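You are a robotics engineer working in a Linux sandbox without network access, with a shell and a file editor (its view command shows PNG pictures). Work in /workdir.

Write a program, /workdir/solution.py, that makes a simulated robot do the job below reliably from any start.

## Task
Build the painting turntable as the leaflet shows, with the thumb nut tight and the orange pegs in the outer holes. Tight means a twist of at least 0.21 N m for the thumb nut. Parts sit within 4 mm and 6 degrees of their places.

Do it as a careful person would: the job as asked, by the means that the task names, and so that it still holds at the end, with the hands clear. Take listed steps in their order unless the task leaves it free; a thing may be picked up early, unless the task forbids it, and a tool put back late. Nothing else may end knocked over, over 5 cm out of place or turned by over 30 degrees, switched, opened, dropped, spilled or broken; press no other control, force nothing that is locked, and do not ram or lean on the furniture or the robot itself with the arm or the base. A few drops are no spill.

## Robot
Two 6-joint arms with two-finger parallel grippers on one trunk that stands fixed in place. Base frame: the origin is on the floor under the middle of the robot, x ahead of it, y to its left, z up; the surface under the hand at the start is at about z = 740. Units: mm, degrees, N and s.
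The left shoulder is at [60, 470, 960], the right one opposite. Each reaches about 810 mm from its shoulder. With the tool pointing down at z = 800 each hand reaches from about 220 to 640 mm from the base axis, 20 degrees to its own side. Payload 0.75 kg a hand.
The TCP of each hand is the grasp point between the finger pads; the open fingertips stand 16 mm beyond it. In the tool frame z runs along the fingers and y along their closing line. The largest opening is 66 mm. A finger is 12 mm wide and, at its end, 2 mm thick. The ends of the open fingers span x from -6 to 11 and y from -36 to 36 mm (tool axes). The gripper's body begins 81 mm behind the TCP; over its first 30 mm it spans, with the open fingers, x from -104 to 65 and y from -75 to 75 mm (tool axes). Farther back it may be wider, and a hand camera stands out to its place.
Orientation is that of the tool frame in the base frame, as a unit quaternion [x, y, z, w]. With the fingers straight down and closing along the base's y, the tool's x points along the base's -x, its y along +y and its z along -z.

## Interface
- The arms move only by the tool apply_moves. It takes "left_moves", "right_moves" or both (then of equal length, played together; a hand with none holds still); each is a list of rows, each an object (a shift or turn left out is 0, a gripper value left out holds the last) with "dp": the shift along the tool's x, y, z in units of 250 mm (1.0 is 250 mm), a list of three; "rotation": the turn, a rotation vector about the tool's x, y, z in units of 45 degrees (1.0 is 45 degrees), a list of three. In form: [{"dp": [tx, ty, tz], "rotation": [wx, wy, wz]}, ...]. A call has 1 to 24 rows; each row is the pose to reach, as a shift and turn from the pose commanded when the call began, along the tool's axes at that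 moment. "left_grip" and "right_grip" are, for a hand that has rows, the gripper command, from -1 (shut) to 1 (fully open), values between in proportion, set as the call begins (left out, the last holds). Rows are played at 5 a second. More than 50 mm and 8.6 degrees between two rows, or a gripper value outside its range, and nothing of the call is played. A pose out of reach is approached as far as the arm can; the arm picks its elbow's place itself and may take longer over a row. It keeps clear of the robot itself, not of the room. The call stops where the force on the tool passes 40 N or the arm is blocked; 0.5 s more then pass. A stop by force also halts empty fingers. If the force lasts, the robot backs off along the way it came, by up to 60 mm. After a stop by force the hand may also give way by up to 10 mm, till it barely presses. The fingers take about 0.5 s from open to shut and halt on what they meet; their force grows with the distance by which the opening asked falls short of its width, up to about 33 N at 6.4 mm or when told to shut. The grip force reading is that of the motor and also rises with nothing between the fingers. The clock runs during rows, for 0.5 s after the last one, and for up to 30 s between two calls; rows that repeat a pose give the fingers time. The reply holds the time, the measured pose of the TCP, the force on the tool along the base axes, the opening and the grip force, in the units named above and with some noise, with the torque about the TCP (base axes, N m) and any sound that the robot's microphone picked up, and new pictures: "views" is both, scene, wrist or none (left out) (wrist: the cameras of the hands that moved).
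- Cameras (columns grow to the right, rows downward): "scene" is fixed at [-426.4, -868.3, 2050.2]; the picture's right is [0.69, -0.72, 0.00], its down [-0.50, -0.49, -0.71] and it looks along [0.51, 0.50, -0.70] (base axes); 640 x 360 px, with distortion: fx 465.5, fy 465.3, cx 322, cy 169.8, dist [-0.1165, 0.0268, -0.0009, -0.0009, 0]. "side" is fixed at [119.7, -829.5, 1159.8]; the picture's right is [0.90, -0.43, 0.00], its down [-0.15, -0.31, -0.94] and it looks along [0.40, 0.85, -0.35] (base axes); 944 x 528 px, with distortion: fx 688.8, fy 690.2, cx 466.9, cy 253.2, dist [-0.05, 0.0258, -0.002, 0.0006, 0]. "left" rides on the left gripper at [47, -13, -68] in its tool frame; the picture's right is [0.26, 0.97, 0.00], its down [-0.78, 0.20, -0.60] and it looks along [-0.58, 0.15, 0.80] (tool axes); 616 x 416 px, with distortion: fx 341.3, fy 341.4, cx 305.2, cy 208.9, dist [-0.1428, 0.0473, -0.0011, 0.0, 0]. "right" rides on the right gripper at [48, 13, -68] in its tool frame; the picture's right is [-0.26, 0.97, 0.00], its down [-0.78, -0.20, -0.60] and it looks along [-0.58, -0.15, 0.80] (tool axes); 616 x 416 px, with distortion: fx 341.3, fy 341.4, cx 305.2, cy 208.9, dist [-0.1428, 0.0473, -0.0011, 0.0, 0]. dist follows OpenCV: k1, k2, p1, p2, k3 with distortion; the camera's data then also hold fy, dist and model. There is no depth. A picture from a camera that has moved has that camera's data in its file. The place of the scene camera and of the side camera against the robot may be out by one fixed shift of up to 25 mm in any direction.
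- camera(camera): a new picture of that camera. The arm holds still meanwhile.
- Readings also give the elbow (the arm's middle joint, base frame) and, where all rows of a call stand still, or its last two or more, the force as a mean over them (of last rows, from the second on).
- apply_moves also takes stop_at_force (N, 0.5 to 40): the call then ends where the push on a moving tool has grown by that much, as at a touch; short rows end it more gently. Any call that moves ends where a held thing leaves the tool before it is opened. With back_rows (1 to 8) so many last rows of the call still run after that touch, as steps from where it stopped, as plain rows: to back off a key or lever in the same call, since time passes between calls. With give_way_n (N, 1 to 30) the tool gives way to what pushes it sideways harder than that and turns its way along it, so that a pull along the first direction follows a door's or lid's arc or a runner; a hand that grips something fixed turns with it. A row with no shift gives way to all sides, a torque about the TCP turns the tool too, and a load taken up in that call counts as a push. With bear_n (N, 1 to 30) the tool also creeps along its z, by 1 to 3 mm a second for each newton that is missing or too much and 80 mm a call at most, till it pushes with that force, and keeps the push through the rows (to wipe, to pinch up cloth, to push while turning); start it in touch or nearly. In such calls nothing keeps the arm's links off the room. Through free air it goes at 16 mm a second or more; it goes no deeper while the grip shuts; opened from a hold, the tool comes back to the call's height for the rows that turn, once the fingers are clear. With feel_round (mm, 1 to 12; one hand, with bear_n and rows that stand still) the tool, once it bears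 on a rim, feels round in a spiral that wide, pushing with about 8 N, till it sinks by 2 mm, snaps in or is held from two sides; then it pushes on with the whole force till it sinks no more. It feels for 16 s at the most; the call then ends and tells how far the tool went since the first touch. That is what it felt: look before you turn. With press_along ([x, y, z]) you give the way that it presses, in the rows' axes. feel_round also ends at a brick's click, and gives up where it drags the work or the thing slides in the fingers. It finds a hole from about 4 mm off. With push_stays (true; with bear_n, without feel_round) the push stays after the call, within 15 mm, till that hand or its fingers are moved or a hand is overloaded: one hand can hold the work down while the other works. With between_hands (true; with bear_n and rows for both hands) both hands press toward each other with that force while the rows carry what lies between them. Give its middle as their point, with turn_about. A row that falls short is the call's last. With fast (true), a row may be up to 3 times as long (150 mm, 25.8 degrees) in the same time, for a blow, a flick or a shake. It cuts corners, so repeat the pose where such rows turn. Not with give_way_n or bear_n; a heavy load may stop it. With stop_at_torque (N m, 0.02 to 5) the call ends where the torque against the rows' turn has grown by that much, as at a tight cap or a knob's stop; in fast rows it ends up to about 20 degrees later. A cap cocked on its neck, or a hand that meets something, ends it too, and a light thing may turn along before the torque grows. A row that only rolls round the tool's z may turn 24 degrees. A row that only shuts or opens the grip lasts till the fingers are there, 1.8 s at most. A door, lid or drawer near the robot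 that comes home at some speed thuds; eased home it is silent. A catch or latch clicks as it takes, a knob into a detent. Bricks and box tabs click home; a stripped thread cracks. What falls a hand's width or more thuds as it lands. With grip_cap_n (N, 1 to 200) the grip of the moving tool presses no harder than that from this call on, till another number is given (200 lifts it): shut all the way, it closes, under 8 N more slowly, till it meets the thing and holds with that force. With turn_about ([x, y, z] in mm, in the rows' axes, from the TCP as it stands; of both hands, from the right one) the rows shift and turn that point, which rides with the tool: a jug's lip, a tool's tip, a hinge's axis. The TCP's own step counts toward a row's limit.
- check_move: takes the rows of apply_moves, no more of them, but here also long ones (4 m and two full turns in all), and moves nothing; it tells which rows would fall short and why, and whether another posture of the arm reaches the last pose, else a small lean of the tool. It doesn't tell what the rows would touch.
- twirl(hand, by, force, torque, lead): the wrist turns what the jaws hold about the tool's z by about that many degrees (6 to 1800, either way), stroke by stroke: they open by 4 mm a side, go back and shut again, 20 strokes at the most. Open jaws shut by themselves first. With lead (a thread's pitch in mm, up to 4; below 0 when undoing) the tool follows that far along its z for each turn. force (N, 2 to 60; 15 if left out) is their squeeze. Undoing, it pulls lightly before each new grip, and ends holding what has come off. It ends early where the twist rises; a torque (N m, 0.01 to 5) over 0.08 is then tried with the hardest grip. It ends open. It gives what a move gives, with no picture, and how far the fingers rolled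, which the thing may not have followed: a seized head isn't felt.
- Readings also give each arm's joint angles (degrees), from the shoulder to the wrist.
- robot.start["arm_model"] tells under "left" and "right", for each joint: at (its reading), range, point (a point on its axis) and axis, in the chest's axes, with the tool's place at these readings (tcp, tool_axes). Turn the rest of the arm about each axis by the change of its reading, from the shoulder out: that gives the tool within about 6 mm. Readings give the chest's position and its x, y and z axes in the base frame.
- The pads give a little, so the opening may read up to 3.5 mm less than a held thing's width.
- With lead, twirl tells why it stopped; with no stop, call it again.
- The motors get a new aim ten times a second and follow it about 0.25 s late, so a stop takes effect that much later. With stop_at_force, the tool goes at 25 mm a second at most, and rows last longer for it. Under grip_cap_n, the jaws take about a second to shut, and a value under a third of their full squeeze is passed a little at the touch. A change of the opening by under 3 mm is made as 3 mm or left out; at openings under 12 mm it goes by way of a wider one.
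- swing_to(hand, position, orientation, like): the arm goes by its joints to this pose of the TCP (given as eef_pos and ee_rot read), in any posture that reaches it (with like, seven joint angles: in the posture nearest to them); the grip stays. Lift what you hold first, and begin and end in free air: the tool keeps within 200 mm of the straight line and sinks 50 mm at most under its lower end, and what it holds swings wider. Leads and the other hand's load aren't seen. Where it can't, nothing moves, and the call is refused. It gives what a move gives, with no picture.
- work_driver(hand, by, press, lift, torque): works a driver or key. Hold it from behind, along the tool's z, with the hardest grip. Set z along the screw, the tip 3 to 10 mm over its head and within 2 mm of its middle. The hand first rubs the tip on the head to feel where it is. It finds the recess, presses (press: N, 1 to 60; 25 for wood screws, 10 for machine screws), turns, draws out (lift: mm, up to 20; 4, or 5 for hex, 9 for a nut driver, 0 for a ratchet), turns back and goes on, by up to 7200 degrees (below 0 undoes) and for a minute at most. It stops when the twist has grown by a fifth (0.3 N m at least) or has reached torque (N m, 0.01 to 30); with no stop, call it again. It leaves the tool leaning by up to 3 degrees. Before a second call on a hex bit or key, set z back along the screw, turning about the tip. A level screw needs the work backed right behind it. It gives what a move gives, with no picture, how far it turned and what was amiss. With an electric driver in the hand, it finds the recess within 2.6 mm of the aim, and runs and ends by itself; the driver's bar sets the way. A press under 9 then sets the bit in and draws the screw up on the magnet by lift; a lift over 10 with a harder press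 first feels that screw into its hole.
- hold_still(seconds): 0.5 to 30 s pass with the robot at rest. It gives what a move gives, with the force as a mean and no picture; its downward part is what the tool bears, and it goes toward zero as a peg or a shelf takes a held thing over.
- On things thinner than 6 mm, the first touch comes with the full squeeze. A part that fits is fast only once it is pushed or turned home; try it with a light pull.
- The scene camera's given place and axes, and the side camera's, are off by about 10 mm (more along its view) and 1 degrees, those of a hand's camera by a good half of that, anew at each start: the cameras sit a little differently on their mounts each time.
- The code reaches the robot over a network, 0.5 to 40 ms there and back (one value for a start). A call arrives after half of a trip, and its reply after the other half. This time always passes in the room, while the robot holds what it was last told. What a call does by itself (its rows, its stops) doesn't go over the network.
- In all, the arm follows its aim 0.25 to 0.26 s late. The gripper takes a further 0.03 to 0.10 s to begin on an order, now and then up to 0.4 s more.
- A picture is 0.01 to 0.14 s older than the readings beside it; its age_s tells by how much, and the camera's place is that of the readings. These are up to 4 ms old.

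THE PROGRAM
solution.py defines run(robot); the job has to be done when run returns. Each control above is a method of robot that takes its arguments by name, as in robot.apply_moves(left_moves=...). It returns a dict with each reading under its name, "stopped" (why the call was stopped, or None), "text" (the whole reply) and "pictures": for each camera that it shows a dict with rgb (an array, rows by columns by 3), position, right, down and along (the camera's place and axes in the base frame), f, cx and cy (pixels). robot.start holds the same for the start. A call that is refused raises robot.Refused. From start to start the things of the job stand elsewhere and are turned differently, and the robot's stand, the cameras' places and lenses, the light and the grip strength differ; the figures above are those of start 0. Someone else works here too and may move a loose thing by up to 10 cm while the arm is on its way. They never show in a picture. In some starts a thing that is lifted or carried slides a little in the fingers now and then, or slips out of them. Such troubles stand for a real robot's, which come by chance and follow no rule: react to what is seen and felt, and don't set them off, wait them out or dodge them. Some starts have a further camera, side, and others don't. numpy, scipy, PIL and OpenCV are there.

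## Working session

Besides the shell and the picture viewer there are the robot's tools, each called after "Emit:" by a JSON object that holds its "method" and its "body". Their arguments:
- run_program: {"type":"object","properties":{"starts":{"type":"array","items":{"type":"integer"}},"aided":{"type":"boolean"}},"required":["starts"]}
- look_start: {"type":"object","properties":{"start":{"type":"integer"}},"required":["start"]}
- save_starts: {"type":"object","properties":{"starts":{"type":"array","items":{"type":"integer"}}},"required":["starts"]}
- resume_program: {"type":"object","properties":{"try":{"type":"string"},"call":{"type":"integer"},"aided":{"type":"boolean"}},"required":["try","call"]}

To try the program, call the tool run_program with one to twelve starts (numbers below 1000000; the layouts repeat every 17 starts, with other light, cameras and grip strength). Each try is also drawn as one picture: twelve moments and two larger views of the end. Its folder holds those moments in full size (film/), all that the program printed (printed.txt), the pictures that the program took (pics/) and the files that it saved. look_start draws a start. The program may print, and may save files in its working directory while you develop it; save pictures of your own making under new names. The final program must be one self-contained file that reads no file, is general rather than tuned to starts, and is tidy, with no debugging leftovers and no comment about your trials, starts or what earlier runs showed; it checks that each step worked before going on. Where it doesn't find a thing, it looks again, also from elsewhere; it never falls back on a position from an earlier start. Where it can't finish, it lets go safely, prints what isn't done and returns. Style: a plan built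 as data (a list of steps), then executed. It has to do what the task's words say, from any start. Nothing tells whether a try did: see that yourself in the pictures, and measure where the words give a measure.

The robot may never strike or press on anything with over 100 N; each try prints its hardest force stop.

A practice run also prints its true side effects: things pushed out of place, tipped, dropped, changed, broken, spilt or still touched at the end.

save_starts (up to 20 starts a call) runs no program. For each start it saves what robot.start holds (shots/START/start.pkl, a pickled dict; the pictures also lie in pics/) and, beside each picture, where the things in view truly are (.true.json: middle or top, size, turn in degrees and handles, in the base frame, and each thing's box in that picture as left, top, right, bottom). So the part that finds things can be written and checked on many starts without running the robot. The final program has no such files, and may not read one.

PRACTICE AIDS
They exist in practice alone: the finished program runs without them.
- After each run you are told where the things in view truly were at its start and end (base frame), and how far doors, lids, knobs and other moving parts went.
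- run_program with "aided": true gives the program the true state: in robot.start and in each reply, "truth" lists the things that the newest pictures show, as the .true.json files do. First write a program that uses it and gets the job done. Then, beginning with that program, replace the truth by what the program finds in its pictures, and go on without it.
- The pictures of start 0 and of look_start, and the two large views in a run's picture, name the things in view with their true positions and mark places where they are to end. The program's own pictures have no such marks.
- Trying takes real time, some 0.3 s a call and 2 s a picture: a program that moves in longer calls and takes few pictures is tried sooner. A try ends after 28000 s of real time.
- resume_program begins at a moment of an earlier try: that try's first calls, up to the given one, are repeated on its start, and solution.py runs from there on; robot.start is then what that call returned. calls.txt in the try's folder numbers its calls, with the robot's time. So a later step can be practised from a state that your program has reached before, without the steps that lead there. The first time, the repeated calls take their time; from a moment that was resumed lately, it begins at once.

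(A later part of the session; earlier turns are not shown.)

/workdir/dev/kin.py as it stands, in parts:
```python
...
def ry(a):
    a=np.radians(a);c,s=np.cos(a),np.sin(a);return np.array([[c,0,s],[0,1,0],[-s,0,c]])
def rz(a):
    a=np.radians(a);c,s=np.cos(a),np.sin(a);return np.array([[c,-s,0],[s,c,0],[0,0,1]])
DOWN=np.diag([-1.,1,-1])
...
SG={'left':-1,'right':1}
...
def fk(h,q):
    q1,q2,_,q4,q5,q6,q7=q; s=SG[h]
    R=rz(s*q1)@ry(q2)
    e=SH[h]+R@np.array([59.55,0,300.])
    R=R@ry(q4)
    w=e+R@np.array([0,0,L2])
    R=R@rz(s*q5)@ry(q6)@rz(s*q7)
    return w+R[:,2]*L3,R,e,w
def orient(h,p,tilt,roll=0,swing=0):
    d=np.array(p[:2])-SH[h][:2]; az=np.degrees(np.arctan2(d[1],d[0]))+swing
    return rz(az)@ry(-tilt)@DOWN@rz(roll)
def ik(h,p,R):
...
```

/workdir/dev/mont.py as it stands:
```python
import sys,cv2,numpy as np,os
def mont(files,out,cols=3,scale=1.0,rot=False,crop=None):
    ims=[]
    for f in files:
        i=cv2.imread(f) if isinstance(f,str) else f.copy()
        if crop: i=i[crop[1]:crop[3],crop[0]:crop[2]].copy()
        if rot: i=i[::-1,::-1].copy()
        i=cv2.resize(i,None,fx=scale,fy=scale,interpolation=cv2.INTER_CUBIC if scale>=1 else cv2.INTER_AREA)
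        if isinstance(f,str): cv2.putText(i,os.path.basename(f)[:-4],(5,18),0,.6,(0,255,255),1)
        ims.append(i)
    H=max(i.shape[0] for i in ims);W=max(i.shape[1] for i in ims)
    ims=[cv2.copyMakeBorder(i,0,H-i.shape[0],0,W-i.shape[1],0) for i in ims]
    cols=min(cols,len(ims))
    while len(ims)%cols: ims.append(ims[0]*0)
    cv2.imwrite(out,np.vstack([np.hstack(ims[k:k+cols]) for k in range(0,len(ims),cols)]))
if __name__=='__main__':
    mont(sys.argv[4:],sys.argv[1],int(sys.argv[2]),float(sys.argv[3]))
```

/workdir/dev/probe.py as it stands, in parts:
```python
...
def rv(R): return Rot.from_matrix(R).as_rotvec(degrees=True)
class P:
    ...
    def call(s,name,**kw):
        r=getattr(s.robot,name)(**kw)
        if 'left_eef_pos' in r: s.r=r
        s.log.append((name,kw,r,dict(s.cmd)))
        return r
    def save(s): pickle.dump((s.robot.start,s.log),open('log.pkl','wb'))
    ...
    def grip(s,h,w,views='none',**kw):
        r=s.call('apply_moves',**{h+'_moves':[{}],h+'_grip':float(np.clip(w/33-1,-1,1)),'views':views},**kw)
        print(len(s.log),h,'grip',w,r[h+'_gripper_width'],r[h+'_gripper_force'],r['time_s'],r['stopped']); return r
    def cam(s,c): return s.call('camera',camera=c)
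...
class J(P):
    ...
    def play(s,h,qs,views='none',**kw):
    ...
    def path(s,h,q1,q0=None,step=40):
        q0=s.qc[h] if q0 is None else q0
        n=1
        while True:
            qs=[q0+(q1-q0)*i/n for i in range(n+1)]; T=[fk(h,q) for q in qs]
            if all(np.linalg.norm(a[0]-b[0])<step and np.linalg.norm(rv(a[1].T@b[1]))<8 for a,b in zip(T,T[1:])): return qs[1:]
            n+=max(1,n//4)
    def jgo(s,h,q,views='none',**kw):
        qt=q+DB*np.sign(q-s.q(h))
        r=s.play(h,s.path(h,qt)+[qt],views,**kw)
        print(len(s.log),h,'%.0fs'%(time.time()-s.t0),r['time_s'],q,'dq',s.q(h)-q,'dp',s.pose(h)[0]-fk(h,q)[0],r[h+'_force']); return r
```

Emit:
{"method": "run_program", "body": {"starts": [4]}}

```text
start 4: the program ran to its end; ended at 179 s after 230 calls; force stops 0; side effects: none; picture: runs/007_start4/film.png
truly, at the start (base frame, mm): ball bearing middle [288.0, -122.0, 744.0], turned 82.0 degrees; turntable hub middle [613.0, -492.0, 764.0], turned -126.0 degrees; cross arm middle [485.0, -211.0, 746.0], turned 2.0 degrees; cross arm middle [571.0, -277.0, 746.0], turned -10.0 degrees; canvas peg middle [431.0, -376.0, 756.0], turned -69.0 degrees; grooved post middle [473.0, 398.0, 788.0], turned -79.0 degrees; splash panel middle [490.0, 286.0, 788.0], turned 0.0 degrees; canvas peg middle [571.0, -336.0, 749.0], turned -170.0 degrees; grooved post middle [447.0, 337.0, 788.0], turned -90.0 degrees; splash panel middle [490.0, 250.0, 788.0], turned 0.0 degrees; canvas peg middle [700.0, -221.0, 756.0], turned -45.0 degrees; grooved post middle [701.0, 337.0, 788.0], turned -69.0 degrees; splash panel middle [491.0, 214.0, 788.0], turned 0.0 degrees; canvas peg middle [755.0, -328.0, 756.0], turned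 135.0 degrees; grooved post middle [545.0, 433.0, 788.0], turned -126.0 degrees; splash panel middle [491.0, 178.0, 788.0], turned 0.0 degrees
truly, at the end (base frame, mm): ball bearing middle [288.0, -122.0, 744.0], turned 82.0 degrees; turntable hub middle [613.0, -492.0, 764.0], turned -126.0 degrees; cross arm middle [485.0, -211.0, 746.0], turned 2.0 degrees; cross arm middle [571.0, -277.0, 746.0], turned -10.0 degrees; canvas peg middle [431.0, -376.0, 756.0], turned -69.0 degrees; grooved post middle [473.0, 398.0, 788.0], turned -79.0 degrees; splash panel middle [490.0, 286.0, 788.0], turned 0.0 degrees; canvas peg middle [571.0, -336.0, 749.0], turned -170.0 degrees; grooved post middle [447.0, 337.0, 788.0], turned -90.0 degrees; splash panel middle [490.0, 250.0, 788.0], turned 0.0 degrees; canvas peg middle [700.0, -221.0, 756.0], turned -45.0 degrees; grooved post middle [701.0, 337.0, 788.0], turned -69.0 degrees; splash panel middle [491.0, 214.0, 788.0], turned 0.0 degrees; canvas peg middle [755.0, -328.0, 756.0], turned 135.0 degrees; grooved post middle [545.0, 433.0, 788.0], turned -126.0 degrees; splash panel middle [491.0, 178.0, 788.0], turned 0.0 degrees
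1 left 1s 2.4 [ 14.74 -30.2    0.   129.69  -0.    80.5   -0.  ] dq [-0.2  -0.46  0.    0.09  0.16 -0.23 -0.54] dp [0.1 0.1 1.1] [3.6, -1.0, 1.2]
2 right 2s 4.8 [57.77 43.38  0.   57.65  0.   78.97 -0.  ] dq [-0.05  0.37  0.   -0.35  0.32  0.07 -0.24] dp [-0.1  1.  -1.7] [-3.4, -6.8, -0.2]
```

```bash
cd /workdir; python3 -c "import matplotlib; print(matplotlib.__version__)"; cat > tmp/c1.py <<'E'
import sys; sys.path.insert(0,'/workdir/dev')
from probe import *
import cv2
st,log=pickle.load(open('runs/007_start4/log.pkl','rb')); h='right'
I=[0,1,3,4,5,6]
def est(r):
    q=np.array(r[h+'_joint angles']); R=Rot.from_quat(r[h+'_ee_rot']).as_matrix()
    def f(x):
        p,R1,e,w=fk(h,q+np.insert(x,2,0)); return np.r_[(p-r[h+'_eef_pos'])/.06,rv(R.T@R1)/.04,x/.04,(e-r[h+'_elbow'])/.2]
    e=f(np.zeros(6)); J=np.array([(f(1e-3*v)-e)/1e-3 for v in np.eye(6)]).T
    return q+np.insert(-np.linalg.lstsq(J,e,rcond=None)[0],2,0)
C=np.array([ik(h,*l[3][h]) for l in log[2:]]); Q=np.array([est(l[2]) for l in log[2:]])
im=np.full((900,1800,3),255,'u1')
for k,j in enumerate(I):
    s=45 if j==1 else 70
    for A,col in((C,(255,0,0)),(Q,(0,0,255))):
        P=np.c_[np.arange(len(A))*7.8,75+150*k-(A[:,j]-C[0,j])*s].astype('i4'); cv2.polylines(im,[P],False,col); [cv2.circle(im,tuple(map(int,p)),2,col,-1) for p in P]
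cv2.imwrite('tmp/a.png',im)
print(np.c_[C[:40,0]-C[0,0],Q[:40,0]-C[0,0]].T); print(Q[-2:])
E
python3 tmp/c1.py
```

```text
[[ 0.    0.05  0.1   0.15  0.2   0.25  0.3   0.35  0.4   0.45  0.5   0.55  0.6   0.55  0.5   0.45  0.4   0.35  0.3   0.25  0.2   0.15  0.1   0.05  0.   -0.05 -0.1  -0.15 -0.2  -0.25 -0.3  -0.35
  -0.4  -0.45 -0.5  -0.55 -0.6  -0.55 -0.4  -0.25]
 [-0.01 -0.01 -0.01 -0.   -0.   -0.01 -0.01  0.    0.2   0.21  0.28  0.31  0.48  0.48  0.49  0.48  0.48  0.48  0.48  0.46  0.33  0.25  0.18  0.13 -0.04 -0.05 -0.05 -0.1  -0.21 -0.2  -0.21 -0.2
  -0.21 -0.33 -0.43 -0.43 -0.43 -0.44 -0.44 -0.44]]
[[57.63 43.81  0.   57.23  0.14 79.26 -0.35]
 [57.63 43.83  0.   57.14  0.29 79.26 -0.46]]Traceback (most recent call last):
  File "<string>", line 1, in <module>
    import matplotlib; print(matplotlib.__version__)
    ^^^^^^^^^^^^^^^^^
ModuleNotFoundError: No module named 'matplotlib'
```

View /workdir/tmp/a.png

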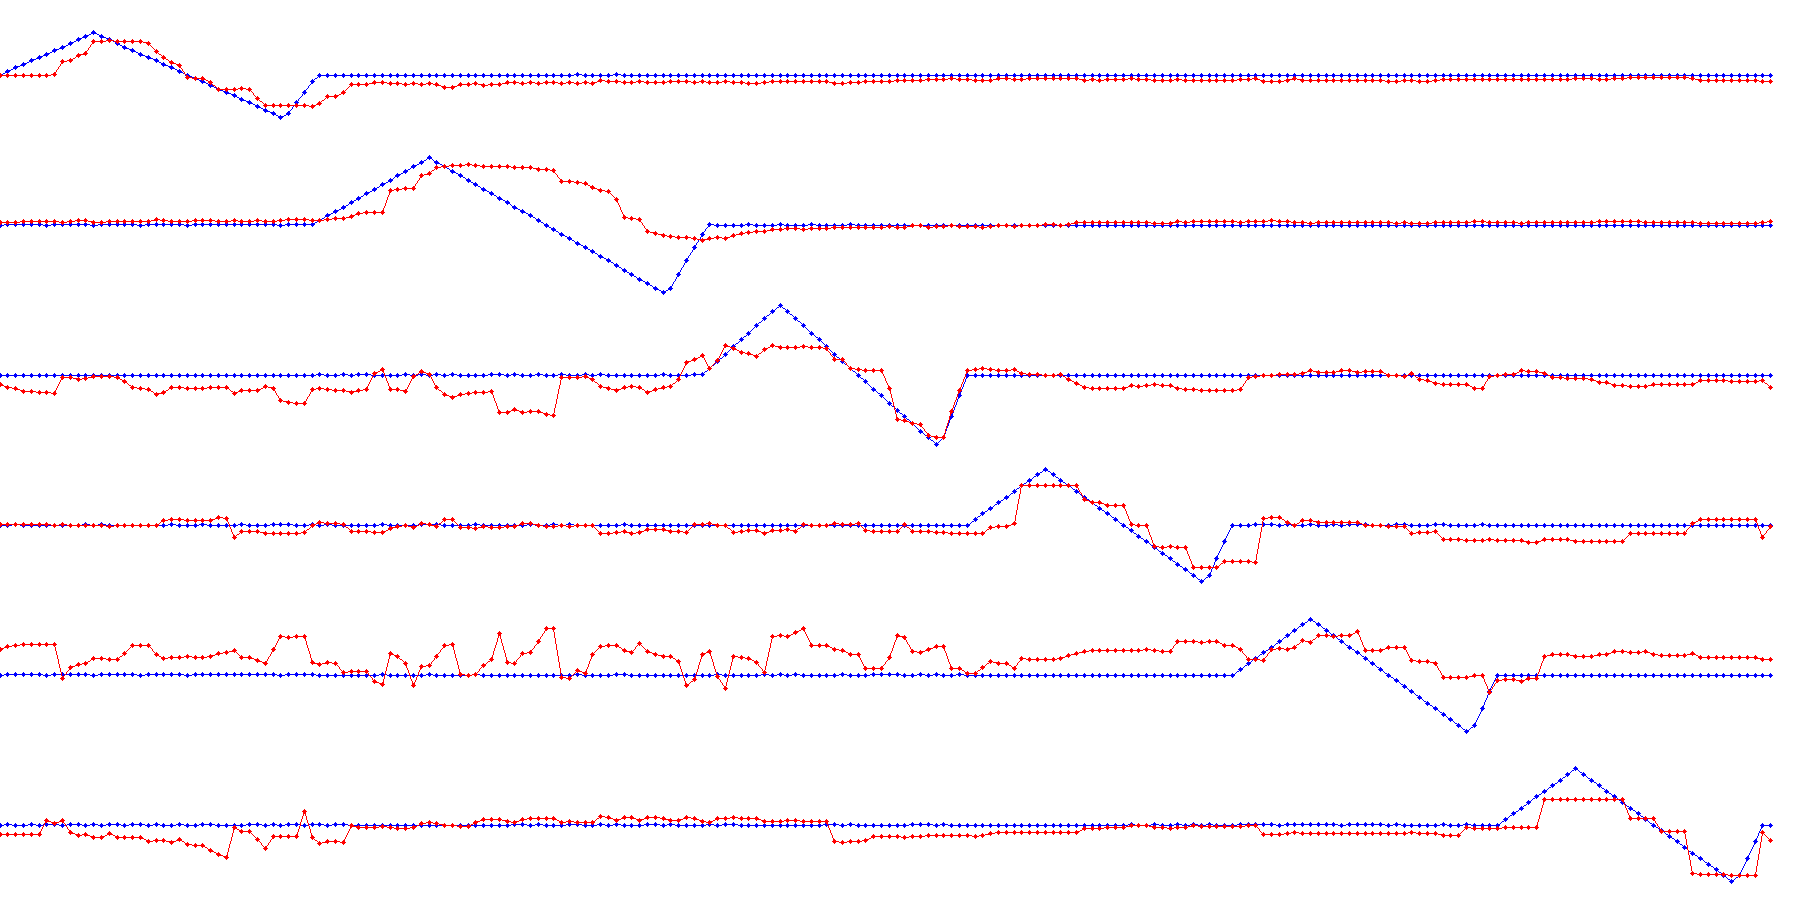

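```bash
cd /workdir; cat > solution.py <<'E'
import sys; sys.path.insert(0,'/workdir/dev')
from probe import *
def run(robot):
    b=J(robot)
    try:
        b.jgo('left',ik('left',[250,420,1000],orient('left',[250,420],0)))
        h='right'; p=[350,-10,880]; q0=ik(h,p,orient(h,p,0)); b.jgo(h,q0); q=b.q(h)
        b.play(h,[q])
        for i in range(40): b.call('hold_still',seconds=.5)
        for i in range(40): b.call('apply_moves',right_moves=[{}])
        for i in range(40): b.call('apply_moves',left_moves=[{}])
        for i in range(20): b.call('apply_moves',right_moves=[{}]*10)
        for i in range(80):
            pp=np.array(p)+[0,0,-1.*(i%40 if i<40 else 80-i)]; b.play(h,[ik(h,pp,orient(h,p,0))])
    finally: b.save()
E
```

```text
(no output)
```

Emit:
{"method": "run_program", "body": {"starts": [4]}}

```text
start 4: the program ran to its end; ended at 211 s after 223 calls; force stops 0; side effects: none; picture: runs/008_start4/film.png
truly, at the start (base frame, mm): ball bearing middle [288.0, -122.0, 744.0], turned 82.0 degrees; turntable hub middle [613.0, -492.0, 764.0], turned -126.0 degrees; cross arm middle [485.0, -211.0, 746.0], turned 2.0 degrees; cross arm middle [571.0, -277.0, 746.0], turned -10.0 degrees; canvas peg middle [431.0, -376.0, 756.0], turned -69.0 degrees; grooved post middle [473.0, 398.0, 788.0], turned -79.0 degrees; splash panel middle [490.0, 286.0, 788.0], turned 0.0 degrees; canvas peg middle [571.0, -336.0, 749.0], turned -170.0 degrees; grooved post middle [447.0, 337.0, 788.0], turned -90.0 degrees; splash panel middle [490.0, 250.0, 788.0], turned 0.0 degrees; canvas peg middle [700.0, -221.0, 756.0], turned -45.0 degrees; grooved post middle [701.0, 337.0, 788.0], turned -69.0 degrees; splash panel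 middle [491.0, 214.0, 788.0], turned 0.0 degrees; canvas peg middle [755.0, -328.0, 756.0], turned 135.0 degrees; grooved post middle [545.0, 433.0, 788.0], turned -126.0 degrees; splash panel middle [491.0, 178.0, 788.0], turned 0.0 degrees
truly, at the end (base frame, mm): ball bearing middle [288.0, -122.0, 744.0], turned 82.0 degrees; turntable hub middle [613.0, -492.0, 764.0], turned -126.0 degrees; cross arm middle [485.0, -211.0, 746.0], turned 2.0 degrees; cross arm middle [571.0, -277.0, 746.0], turned -10.0 degrees; canvas peg middle [431.0, -376.0, 756.0], turned -69.0 degrees; grooved post middle [473.0, 398.0, 788.0], turned -79.0 degrees; splash panel middle [490.0, 286.0, 788.0], turned 0.0 degrees; canvas peg middle [571.0, -336.0, 749.0], turned -170.0 degrees; grooved post middle [447.0, 337.0, 788.0], turned -90.0 degrees; splash panel middle [490.0, 250.0, 788.0], turned 0.0 degrees; canvas peg middle [700.0, -221.0, 756.0], turned -45.0 degrees; grooved post middle [701.0, 337.0, 788.0], turned -69.0 degrees; splash panel middle [491.0, 214.0, 788.0], turned 0.0 degrees; canvas peg middle [755.0, -328.0, 756.0], turned 135.0 degrees; grooved post middle [545.0, 433.0, 788.0], turned -126.0 degrees; splash panel middle [491.0, 178.0, 788.0], turned 0.0 degrees
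1 left 1s 2.4 [ 14.74 -30.2    0.   129.69  -0.    80.5   -0.  ] dq [-0.2  -0.46  0.    0.09  0.16 -0.23 -0.54] dp [0.1 0.1 1.1] [3.6, -1.0, 1.2]
2 right 1s 4.8 [57.77 43.38  0.   57.65  0.   78.97 -0.  ] dq [-0.05  0.37  0.   -0.35  0.32  0.07 -0.24] dp [-0.1  1.  -1.7] [-3.4, -6.8, -0.2]
```

```bash
cd /workdir; cat > tmp/c1.py <<'E'
import sys; sys.path.insert(0,'/workdir/dev')
from probe import *
import cv2,glob
st,log=pickle.load(open(sorted(glob.glob('runs/*/log.pkl'))[-1],'rb')); h='right'
I=[0,1,3,4,5,6]
def est(r):
    q=np.array(r[h+'_joint angles']); R=Rot.from_quat(r[h+'_ee_rot']).as_matrix()
    def f(x):
        p,R1,e,w=fk(h,q+np.insert(x,2,0)); return np.r_[(p-r[h+'_eef_pos'])/.06,rv(R.T@R1)/.04,x/.04,(e-r[h+'_elbow'])/.2]
    e=f(np.zeros(6)); J=np.array([(f(1e-3*v)-e)/1e-3 for v in np.eye(6)]).T
    return q+np.insert(-np.linalg.lstsq(J,e,rcond=None)[0],2,0)
C=np.array([ik(h,*l[3][h]) for l in log[2:]]); Q=np.array([est(l[2]) for l in log[2:]])
E=np.array([(l[2][h+'_eef_pos']-l[3][h][0])@rz(57.8) for l in log[2:]]); F=np.array([l[2][h+'_force']@rz(57.8) for l in log[2:]])
im=np.full((1100,1800,3),255,'u1')
def pl(y,y0,s,col):
    P=np.c_[np.arange(len(y))*1790/len(y),y0-y*s].astype('i4'); cv2.polylines(im,[P],False,col); [cv2.circle(im,tuple(map(int,p)),2,col,-1) for p in P]; cv2.line(im,(0,y0),(1800,y0),(200,200,200))
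for k,j in enumerate(I): pl(Q[:,j]-C[:,j],50+100*k,70,(0,0,255))
for k in range(3): pl(E[:,k],680+150*k,(25,25,10)[k],(255,0,0)); pl(F[:,k],680+150*k,5,(0,160,0))
cv2.imwrite('tmp/a.png',im)
E
python3 tmp/c1.py
```

```text
(no output)
```

View /workdir/tmp/a.png

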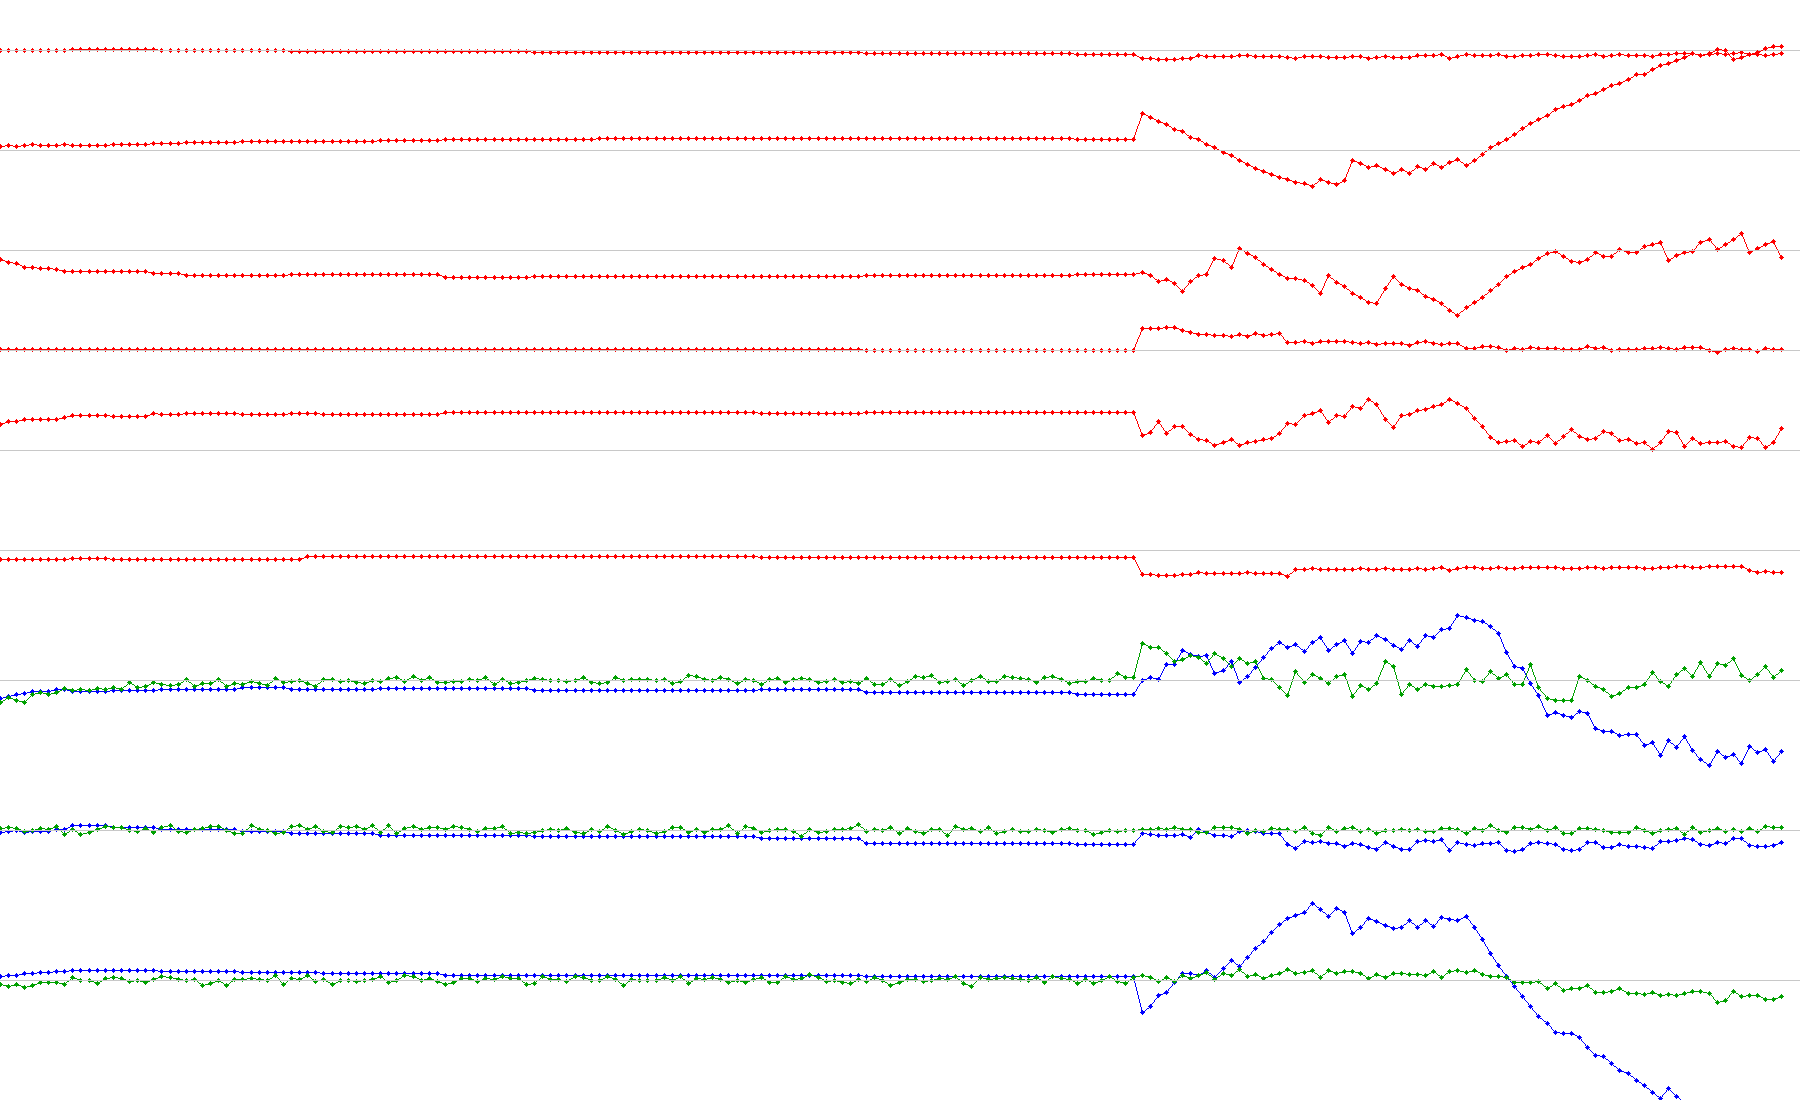

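```bash
cd /workdir; cat > tmp/c2.py <<'E'
import sys; sys.path.insert(0,'/workdir/dev')
from probe import *
import cv2,glob
h='right'
I=[0,1,3,4,5,6]
def est(r,h):
    q=np.array(r[h+'_joint angles']); R=Rot.from_quat(r[h+'_ee_rot']).as_matrix()
    def f(x):
        p,R1,e,w=fk(h,q+np.insert(x,2,0)); return np.r_[(p-r[h+'_eef_pos'])/.06,rv(R.T@R1)/.04,x/.04,(e-r[h+'_elbow'])/.2]
    e=f(np.zeros(6)); J=np.array([(f(1e-3*v)-e)/1e-3 for v in np.eye(6)]).T
    return q+np.insert(-np.linalg.lstsq(J,e,rcond=None)[0],2,0)
def jac(h,q):
    p,R=fk(h,q)[:2]; o=[]
    for j in I:
        qq=q.copy(); qq[j]+=.01; p1,R1=fk(h,qq)[:2]; o.append(np.r_[(p1-p)/1000,np.radians(rv(R1@R.T))]/np.radians(.01))
    return np.array(o).T
def load(run,h,a=2):
    st,log=pickle.load(open(f'runs/{run}/log.pkl','rb')); log=[l for l in log[a:] if h+'_force' in l[2]]
    C=np.array([ik(h,*l[3][h]) for l in log]); Q=np.array([est(l[2],h) for l in log])
    T=np.array([jac(h,q).T@np.r_[l[2][h+'_force'],l[2][h+'_ft_torque']] for q,l in zip(Q,log)])
    return C[:,I],Q[:,I],T
if __name__=='__main__':
  for run in ('007_start4','008_start4'):
    C,Q,T=load(run,h)
    for j in range(6):
        a=np.polyfit(Q[:,j]-C[:,j],T[:,j],1); print(run,j,a,(T[:,j]-np.polyval(a,Q[:,j]-C[:,j])).std(),T[:,j].std())
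  C,Q,T=load('007_start4',h)
  im=np.full((1100,1800,3),255,'u1')
  def pl(y,y0,s,col):
    P=np.c_[np.arange(len(y))*1790/len(y),y0-y*s].astype('i4'); cv2.polylines(im,[P],False,col); [cv2.circle(im,tuple(map(int,p)),2,col,-1) for p in P]; cv2.line(im,(0,y0),(1800,y0),(200,200,200))
  for j in range(6): pl(Q[:,j]-C[:,j],90+180*j,70,(0,0,255)); pl(T[:,j]/T[:,j].std(),90+180*j,20,(0,160,0))
  cv2.imwrite('tmp/a.png',im)
E
python3 tmp/c2.py
```

```text
007_start4 0 [0.65 0.07] 0.2846740286426578 0.2895114117993673
007_start4 1 [0.32 0.11] 0.572393709466192 0.5862030649461979
007_start4 2 [-0.25  0.18] 1.0728468576694379 1.073621752162467
007_start4 3 [0.07 0.01] 0.10795306185657953 0.10832994249742812
007_start4 4 [ 1.65 -0.31] 0.6930537087049826 0.7672926513976273
007_start4 5 [-0.02 -0.01] 0.02077722091831342 0.020946590468332218
008_start4 0 [0.59 0.03] 0.25632966113567196 0.25711279804569626
008_start4 1 [ 1.23 -0.19] 0.38841336012470457 0.6350251067643959
008_start4 2 [1.03 0.38] 0.5436685933808068 0.5734901127339859
008_start4 3 [0.23 0.  ] 0.0944082665161245 0.09577896117797025
008_start4 4 [ 0.92 -0.39] 0.31970072919689485 0.3548967192508482
008_start4 5 [-0.03 -0.  ] 0.020999635567763297 0.02120966364230667
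```

View /workdir/tmp/a.png

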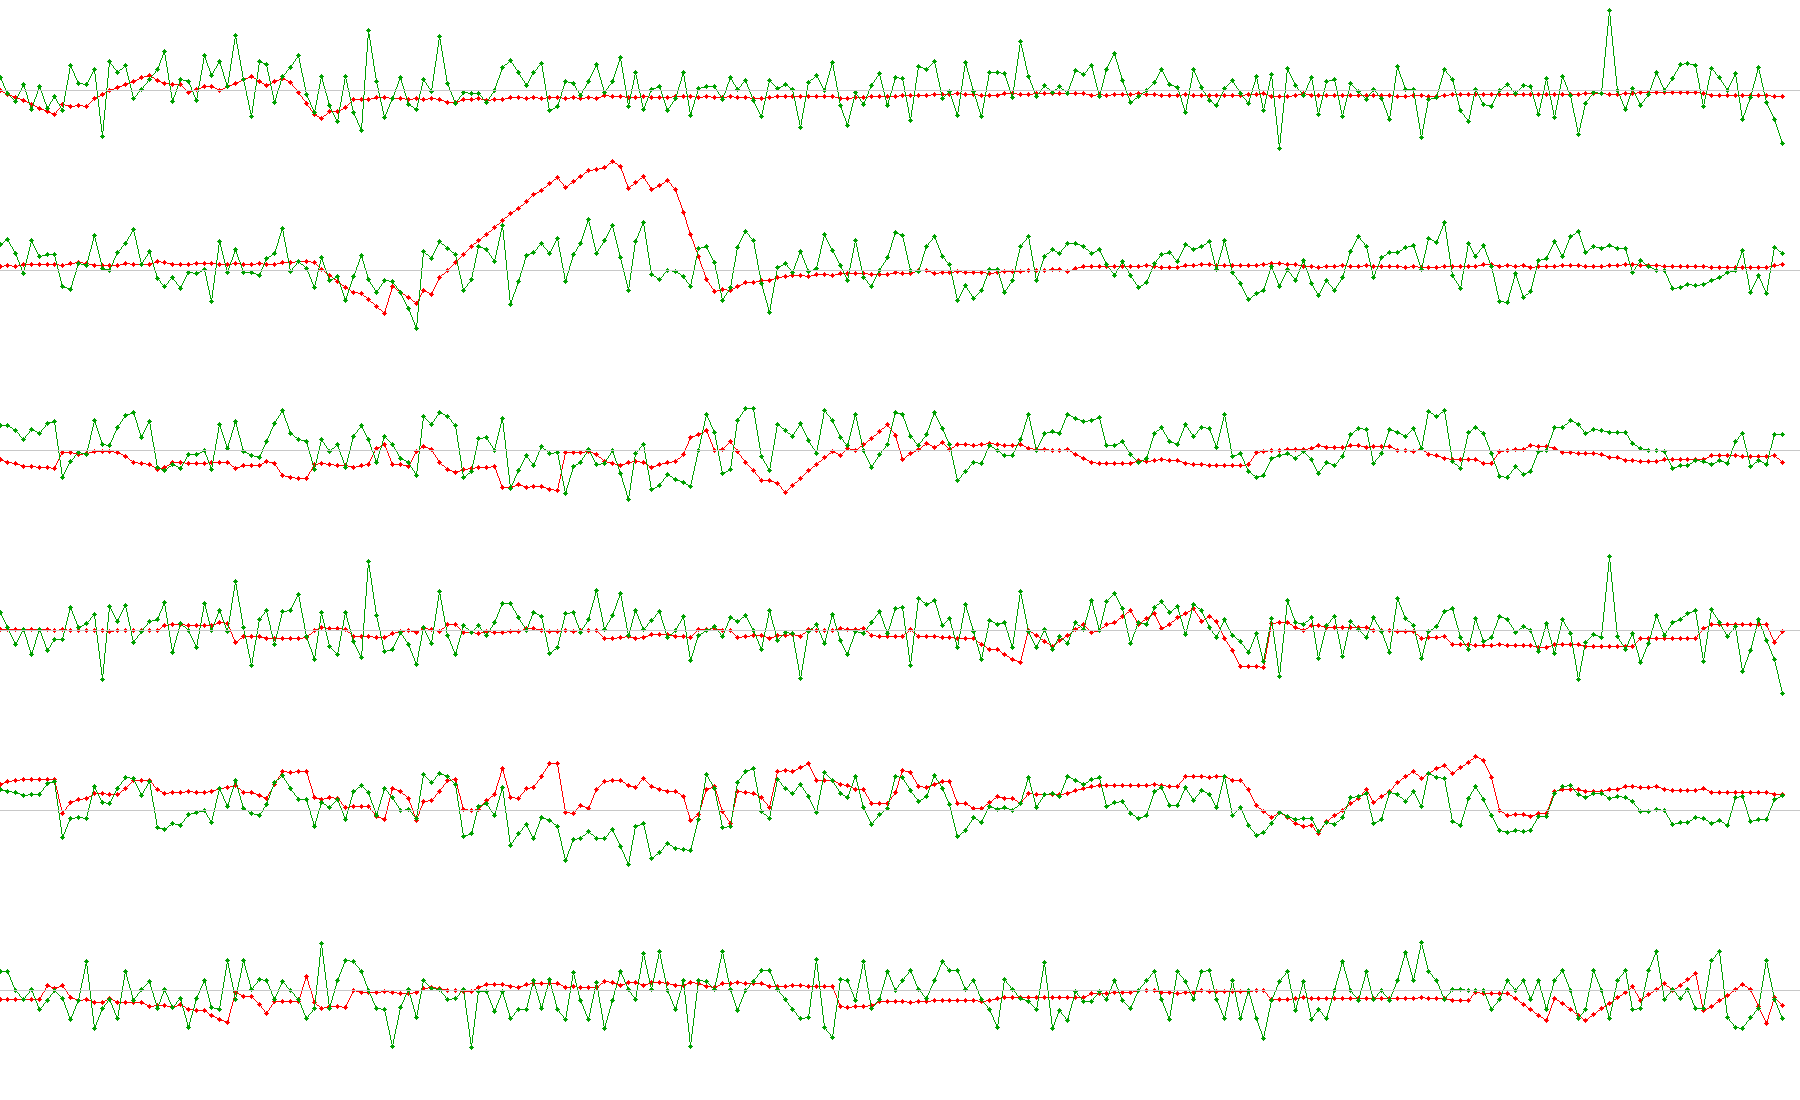

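```bash
cd /workdir; cat > solution.py <<'E'
import sys; sys.path.insert(0,'/workdir/dev')
from probe import *
CAM={'left':(np.array([47.4,-13,-67.5]),Rot.from_rotvec([-31.17,-23.96,72.42],degrees=True).as_matrix()),'right':(np.array([47.6,12.3,-68.6]),Rot.from_rotvec([-25.67,-33.39,100.82],degrees=True).as_matrix())}
X=pickle.load(open('/workdir/tmp/cal3.pkl','rb'))
OFF={h:np.insert(X[5:].reshape(2,-1)[int(h=='left')][:6],2,0) for h in SG}
def run(robot):
    b=J(robot); rng=np.random.default_rng(0)
    def go(h,p,R,v='none'): return b.jgo(h,ik(h,p,R)-OFF[h],v)
    try:
        go('left',[260,270,950],rz(-90)@ry(-45)@DOWN)
        h='right'
        for roll in (0,45,90,180,270):
            go(h,[260,-30,900],rz(90)@DOWN@rz(roll-100 if 0 else (roll if roll<180 else -roll+10 if roll==180 else -90))); b.cam('left')
        b.grip(h,20); b.cam('left'); go(h,[260,-30,900],rz(90)@DOWN); b.cam('left'); b.grip(h,0)
        go('left',[250,250,920],rz(-120)@DOWN,'wrist'); go('left',[300,250,1000],rz(-120)@DOWN,'wrist');go('left',[250,420,1000],orient('left',[250,420],0))
        p=np.array([330,-60,790.]); R=orient(h,p,0); go(h,p,R)
        for z in range(770,728,-4): b.play(h,[ik(h,[p[0],p[1],z],R)-OFF[h]]); print(z,fk(h,b.q(h)+OFF[h])[0],b.r[h+'_force'],b.qc[h]-b.q(h))
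        print('N',len(b.log))
        q=b.q(h); base=np.array([0,2.5,0,1.5,0,0,0])
        for i in range(60):
            c=q+base*rng.uniform(.7,1.6)+rng.uniform(-1,1,7)*[.5,.6,0,.6,.7,.7,.7]; b.play(h,[c]*4)
            if i%6==0: print(fk(h,b.q(h)+OFF[h])[0],b.r[h+'_force'],b.qc[h]-b.q(h))
        go(h,p+[0,0,60],R)
    finally: b.save()
E
```

```text
(no output)
```

Emit:
{"method": "run_program", "body": {"starts": [3]}}

```text
start 3: the program crashed; ended at 86 s after 61 calls; force stops 3, the hardest at 49 N; side effects: none; picture: runs/009_start3/film.png
truly, at the start (base frame, mm): ball bearing middle [384.0, -469.0, 744.0], turned 37.0 degrees; turntable hub middle [537.0, -248.0, 764.0], turned -6.0 degrees; cross arm middle [554.0, -316.0, 746.0], turned -2.0 degrees; cross arm middle [610.0, -369.0, 746.0], turned -2.0 degrees; canvas peg middle [425.0, -310.0, 756.0], turned 44.0 degrees; grooved post middle [368.0, 333.0, 788.0], turned -104.0 degrees; splash panel middle [507.0, 270.0, 788.0], turned 15.0 degrees; canvas peg middle [548.0, -425.0, 763.0], turned -90.0 degrees; grooved post middle [584.0, 369.0, 788.0], turned -82.0 degrees; splash panel middle [517.0, 235.0, 788.0], turned 15.0 degrees; canvas peg middle [593.0, -426.0, 763.0], turned -90.0 degrees; grooved post middle [721.0, 258.0, 788.0], turned -94.0 degrees; splash panel middle [526.0, 201.0, 788.0], turned 15.0 degrees; canvas peg middle [558.0, -186.0, 756.0], turned 151.0 degrees; grooved post middle [785.0, 309.0, 788.0], turned -77.0 degrees; splash panel middle [536.0, 166.0, 788.0], turned 15.0 degrees
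truly, at the end (base frame, mm): ball bearing middle [384.0, -469.0, 744.0], turned 37.0 degrees; turntable hub middle [537.0, -248.0, 764.0], turned -6.0 degrees; cross arm middle [554.0, -316.0, 746.0], turned -2.0 degrees; cross arm middle [610.0, -369.0, 746.0], turned -2.0 degrees; canvas peg middle [425.0, -310.0, 756.0], turned 44.0 degrees; grooved post middle [368.0, 333.0, 788.0], turned -104.0 degrees; splash panel middle [507.0, 270.0, 788.0], turned 15.0 degrees; canvas peg middle [548.0, -425.0, 763.0], turned -90.0 degrees; grooved post middle [584.0, 369.0, 788.0], turned -82.0 degrees; splash panel middle [517.0, 235.0, 788.0], turned 15.0 degrees; canvas peg middle [593.0, -426.0, 763.0], turned -90.0 degrees; grooved post middle [721.0, 258.0, 788.0], turned -94.0 degrees; splash panel middle [526.0, 201.0, 788.0], turned 15.0 degrees; canvas peg middle [558.0, -186.0, 756.0], turned 151.0 degrees; grooved post middle [785.0, 309.0, 788.0], turned -77.0 degrees; splash panel middle [536.0, 166.0, 788.0], turned 15.0 degrees
the measured one
730 [332.09 -60.15 755.43] [0.0, 0.2, 6.3] [0. 0. 0. 0. 0. 0. 0.]
N 32
[331.78 -60.03 755.12] [5.6, 8.8, 27.4] [-0.22  2.64  0.    2.2   0.45  0.28  0.41]
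[331.56 -60.21 755.28] [2.9, 4.9, 24.1] [ 0.13  2.43  0.    1.28 -0.14  0.16 -0.42]
[331.78 -60.06 755.29] [1.8, 2.3, 23.8] [ 0.37  2.29  0.    1.73 -0.18 -0.29  0.03]
[331.78 -60.23 755.3 ] [1.0, 0.1, 26.1] [ 0.45  2.25  0.    1.18  0.26 -0.3   0.13]
[331.69 -60.35 755.13] [-2.6, -2.6, 29.5] [-0.44  3.53  0.    1.04  0.38  0.77  0.15]
STOP time_s: 86.3
left_eef_pos: [239.2, 421.4, 999.4]
left_ee_rot: [0.122, 0.992, -0.019, -0.015]
left_force: [0.2, 0.3, 0.1]
left_mean force: [-0.55, 0.68, -0.3]
left_ft_torque: [0.01, 0.02, 0.0]
left_gripper_width: 66.0
left_gripper_force: 0.1
left_joint angles: [12.8, -31.4, 0.0, 130.6, 2.3, 82.3, -1.6]
left_elbow: [-43.1, 493.1, 1247.0]
right_eef_pos: [329.4, -48.8, 756.8]
right_ee_rot: [-0.509, 0.86, 0.003, 0.026]
right_force: [-0.1, -0.2, 2.9]
right_mean force: [1.77, 2.18, 41.93]
right_ft_torque: [-0.14, 0.04, 0.05]
right_gripper_width: 0.0
right_gripper_force: 0.0
right_joint angles: [57.8, 43.7, 0.0, 83.2, -1.3, 50.4, -2.8]
right_elbow: [193.0, -258.0, 1136.0]
right joints allow a turn about the tool's z of: [170.0, -170.0]
chest position: [-0.0, 0.2, 959.9]
chest axes: [[1.0, 0.0, 0.0001], [0.0, 1.0, 0.0], [-0.0001, 0.0, 1.0]]
stops so far: 3, the hardest at 49 N
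stopped in row 3 (right hand): the force on the tool passed its limit at 49 N (the readings are from after the stop); the commanded pose is now the measured one
Traceback (most recent call last):
  File "solution.py", line 21, in run
    c=q+base*rng.uniform(.7,1.6)+rng.uniform(-1,1,7)*[.5,.6,0,.6,.7,.7,.7]; b.play(h,[c]*4)
                                                                            ~~~~~~^^^^^^^^^
  File "/workdir/dev/probe.py", line 55, in play
    r=s.call('apply_moves',**{h+'_moves':rows,'views':'none' if qs else views},**kw)
  File "/workdir/dev/probe.py", line 11, in call
    r=getattr(s.robot,name)(**kw)
Refused: row 1 steps farther than a row can; nothing moved
```

```bash
cd /workdir; grep -E '^7[0-9]{2} |^stopped' runs/009_start3/printed.txt; cat > tmp/c3.py <<'E'
import sys; sys.path.insert(0,'/workdir/tmp')
from c2 import *
st,log=pickle.load(open('runs/009_start3/log.pkl','rb')); h='right'
L=[l for l in log[32:] if not l[2]['stopped']]
D=np.array([(ik(h,*l[3][h])-est(l[2],h))[I] for l in L]); F=np.array([np.r_[l[2][h+'_mean force']@rz(56.5),l[2][h+'_ft_torque']@rz(56.5)] for l in L])
print(np.c_[D,F][:28:2])
B=np.linalg.lstsq(np.c_[D,np.ones(len(D))],F,rcond=None)[0]; print(B.T,(F-np.c_[D,np.ones(len(D))]@B).std(0))
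q=est(L[0][2],h); q[0]=0; J=jac(h,q); print(J); print(J.T@B[:6].T)
E
python3 tmp/c3.py; python3 dev/mont.py tmp/a.png 3 1 runs/009_start3/pics/0{0[1-9],1,2}*left.png
```

```text
770 [330.77 -61.42 773.36] [-2.4, -3.2, 1.8] [ 0.15  0.26  0.    0.27  0.05 -0.96 -0.35]
766 [330.97 -61.74 768.75] [-3.8, -2.8, 1.7] [ 0.19  0.22  0.    0.21  0.06 -0.86 -0.33]
762 [331.51 -60.87 765.8 ] [-0.8, -2.8, 2.7] [ 0.18  0.32  0.    0.24  0.07 -0.74 -0.35]
758 [331.33 -60.79 761.78] [-1.0, -2.5, 3.4] [ 0.15  0.33  0.    0.23  0.08 -0.73 -0.39]
754 [331.24 -61.21 757.1 ] [-1.7, -3.8, 1.9] [ 0.15  0.23  0.    0.26  0.15 -0.83 -0.45]
750 [331.26 -60.62 755.37] [-3.4, -4.9, 6.9] [ 0.13  0.51  0.    0.23  0.09 -0.92 -0.33]
746 [331.36 -60.52 755.27] [-6.0, -10.0, 15.1] [ 0.14  0.96  0.    0.25  0.09 -1.39 -0.33]
742 [331.46 -60.52 755.27] [-8.1, -14.1, 21.3] [ 0.15  1.44  0.    0.22  0.09 -1.84 -0.32]
738 [331.46 -60.42 755.17] [-10.2, -17.1, 26.8] [ 0.14  1.91  0.    0.19  0.09 -2.28 -0.33]
stopped in row 1 (right hand): the force on the tool passed its limit at 40 N (the readings are from after the stop); the commanded pose is now the measured one
734 [332.3  -59.96 755.51] [1.4, 1.5, 1.2] [0. 0. 0. 0. 0. 0. 0.]
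stopped in row 1 (right hand): the force on the tool passed its limit at 44 N (the readings are from after the stop); the commanded pose is now the measured one
730 [332.09 -60.15 755.43] [0.0, 0.2, 6.3] [0. 0. 0. 0. 0. 0. 0.]
stopped in row 3 (right hand): the force on the tool passed its limit at 49 N (the readings are from after the stop); the commanded pose is now the measured one
[[-0.23  2.62  2.23  0.44  0.25  0.41  9.73 -0.   26.38 -0.03  0.39  0.09]
 [-0.14  3.54  1.4  -0.11  0.53 -0.05  3.54  0.56 30.09  0.01  0.35 -0.06]
 [ 0.26  2.13  1.09  0.33  0.7   0.16  6.49 -0.63 17.74 -0.07  0.17  0.06]
 [ 0.15  2.37  1.4  -0.2   0.01 -0.33  4.93  0.27 24.8   0.05  0.43 -0.09]
 [ 0.    2.11  1.15 -0.16  0.29  0.77  0.13  0.09 18.22  0.02 -0.05  0.02]
 [ 0.02  3.51  1.86  0.16  0.41  0.84  3.07 -0.42 29.56  0.03  0.16  0.09]
 [ 0.37  2.27  1.77 -0.17 -0.33  0.05  2.56 -0.33 24.51  0.06  0.17 -0.11]
 [-0.59  3.52  2.77 -0.4   0.15 -0.75 10.09  2.09 37.38  0.12  0.22 -0.15]
 [-0.32  1.98  1.86  0.32 -0.69 -0.23  4.2   0.87 22.56 -0.01  0.23 -0.01]
 [ 0.43  2.18  1.33  0.34 -0.48  0.08  0.94 -1.1  26.8  -0.06  0.55  0.02]
 [-0.19  2.68  1.68  0.01 -0.1   0.38  4.48  0.37 24.6   0.07  0.39  0.01]
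 [ 0.34  3.83  2.17 -0.12 -0.22  0.13  3.36 -0.33 37.81  0.    0.52  0.  ]
 [-0.45  3.45  1.2   0.4   0.57  0.18 -2.53  0.4  28.   -0.01 -0.01  0.09]
 [ 0.29  2.48  1.16  0.13 -0.55  0.1  -0.5  -0.81 27.97 -0.03  0.57  0.03]]
[[ 2.04 -2.19  7.96  1.12  4.22 -0.93 -3.66]
 [-1.82 -0.03  0.24 -1.08  0.06 -0.31 -0.19]
 [ 1.71  8.41  2.94  1.14 -4.51 -1.26 -0.86]
 [-0.07 -0.03  0.01 -0.16 -0.    0.01  0.06]
 [ 0.22  0.12  0.12  0.1  -0.18 -0.   -0.24]
 [-0.04  0.02 -0.01  0.16  0.01  0.13 -0.07]] [1.72 0.16 1.39 0.03 0.18 0.02]
[[ 0.   -0.2  -0.38 -0.   -0.2   0.  ]
 [ 0.5   0.    0.    0.15 -0.    0.  ]
 [ 0.   -0.5  -0.25 -0.   -0.01  0.  ]
 [-0.   -0.   -0.    0.8  -0.01  0.05]
 [-0.    1.    1.    0.    1.   -0.02]
 [ 1.    0.   -0.   -0.6  -0.02 -1.  ]]
[[-0.94 -0.01  0.14 -0.38  0.05 -0.03]
 [-1.05 -3.64 -2.97 -0.69  1.21  0.82]
 [-0.98 -1.15 -3.64 -0.61 -0.66  0.66]
 [-0.32 -0.05  0.03 -0.4   0.01 -0.11]
 [-0.19  0.47 -1.5  -0.13 -0.98  0.19]
 [ 0.03 -0.02  0.01 -0.17 -0.   -0.13]]
```

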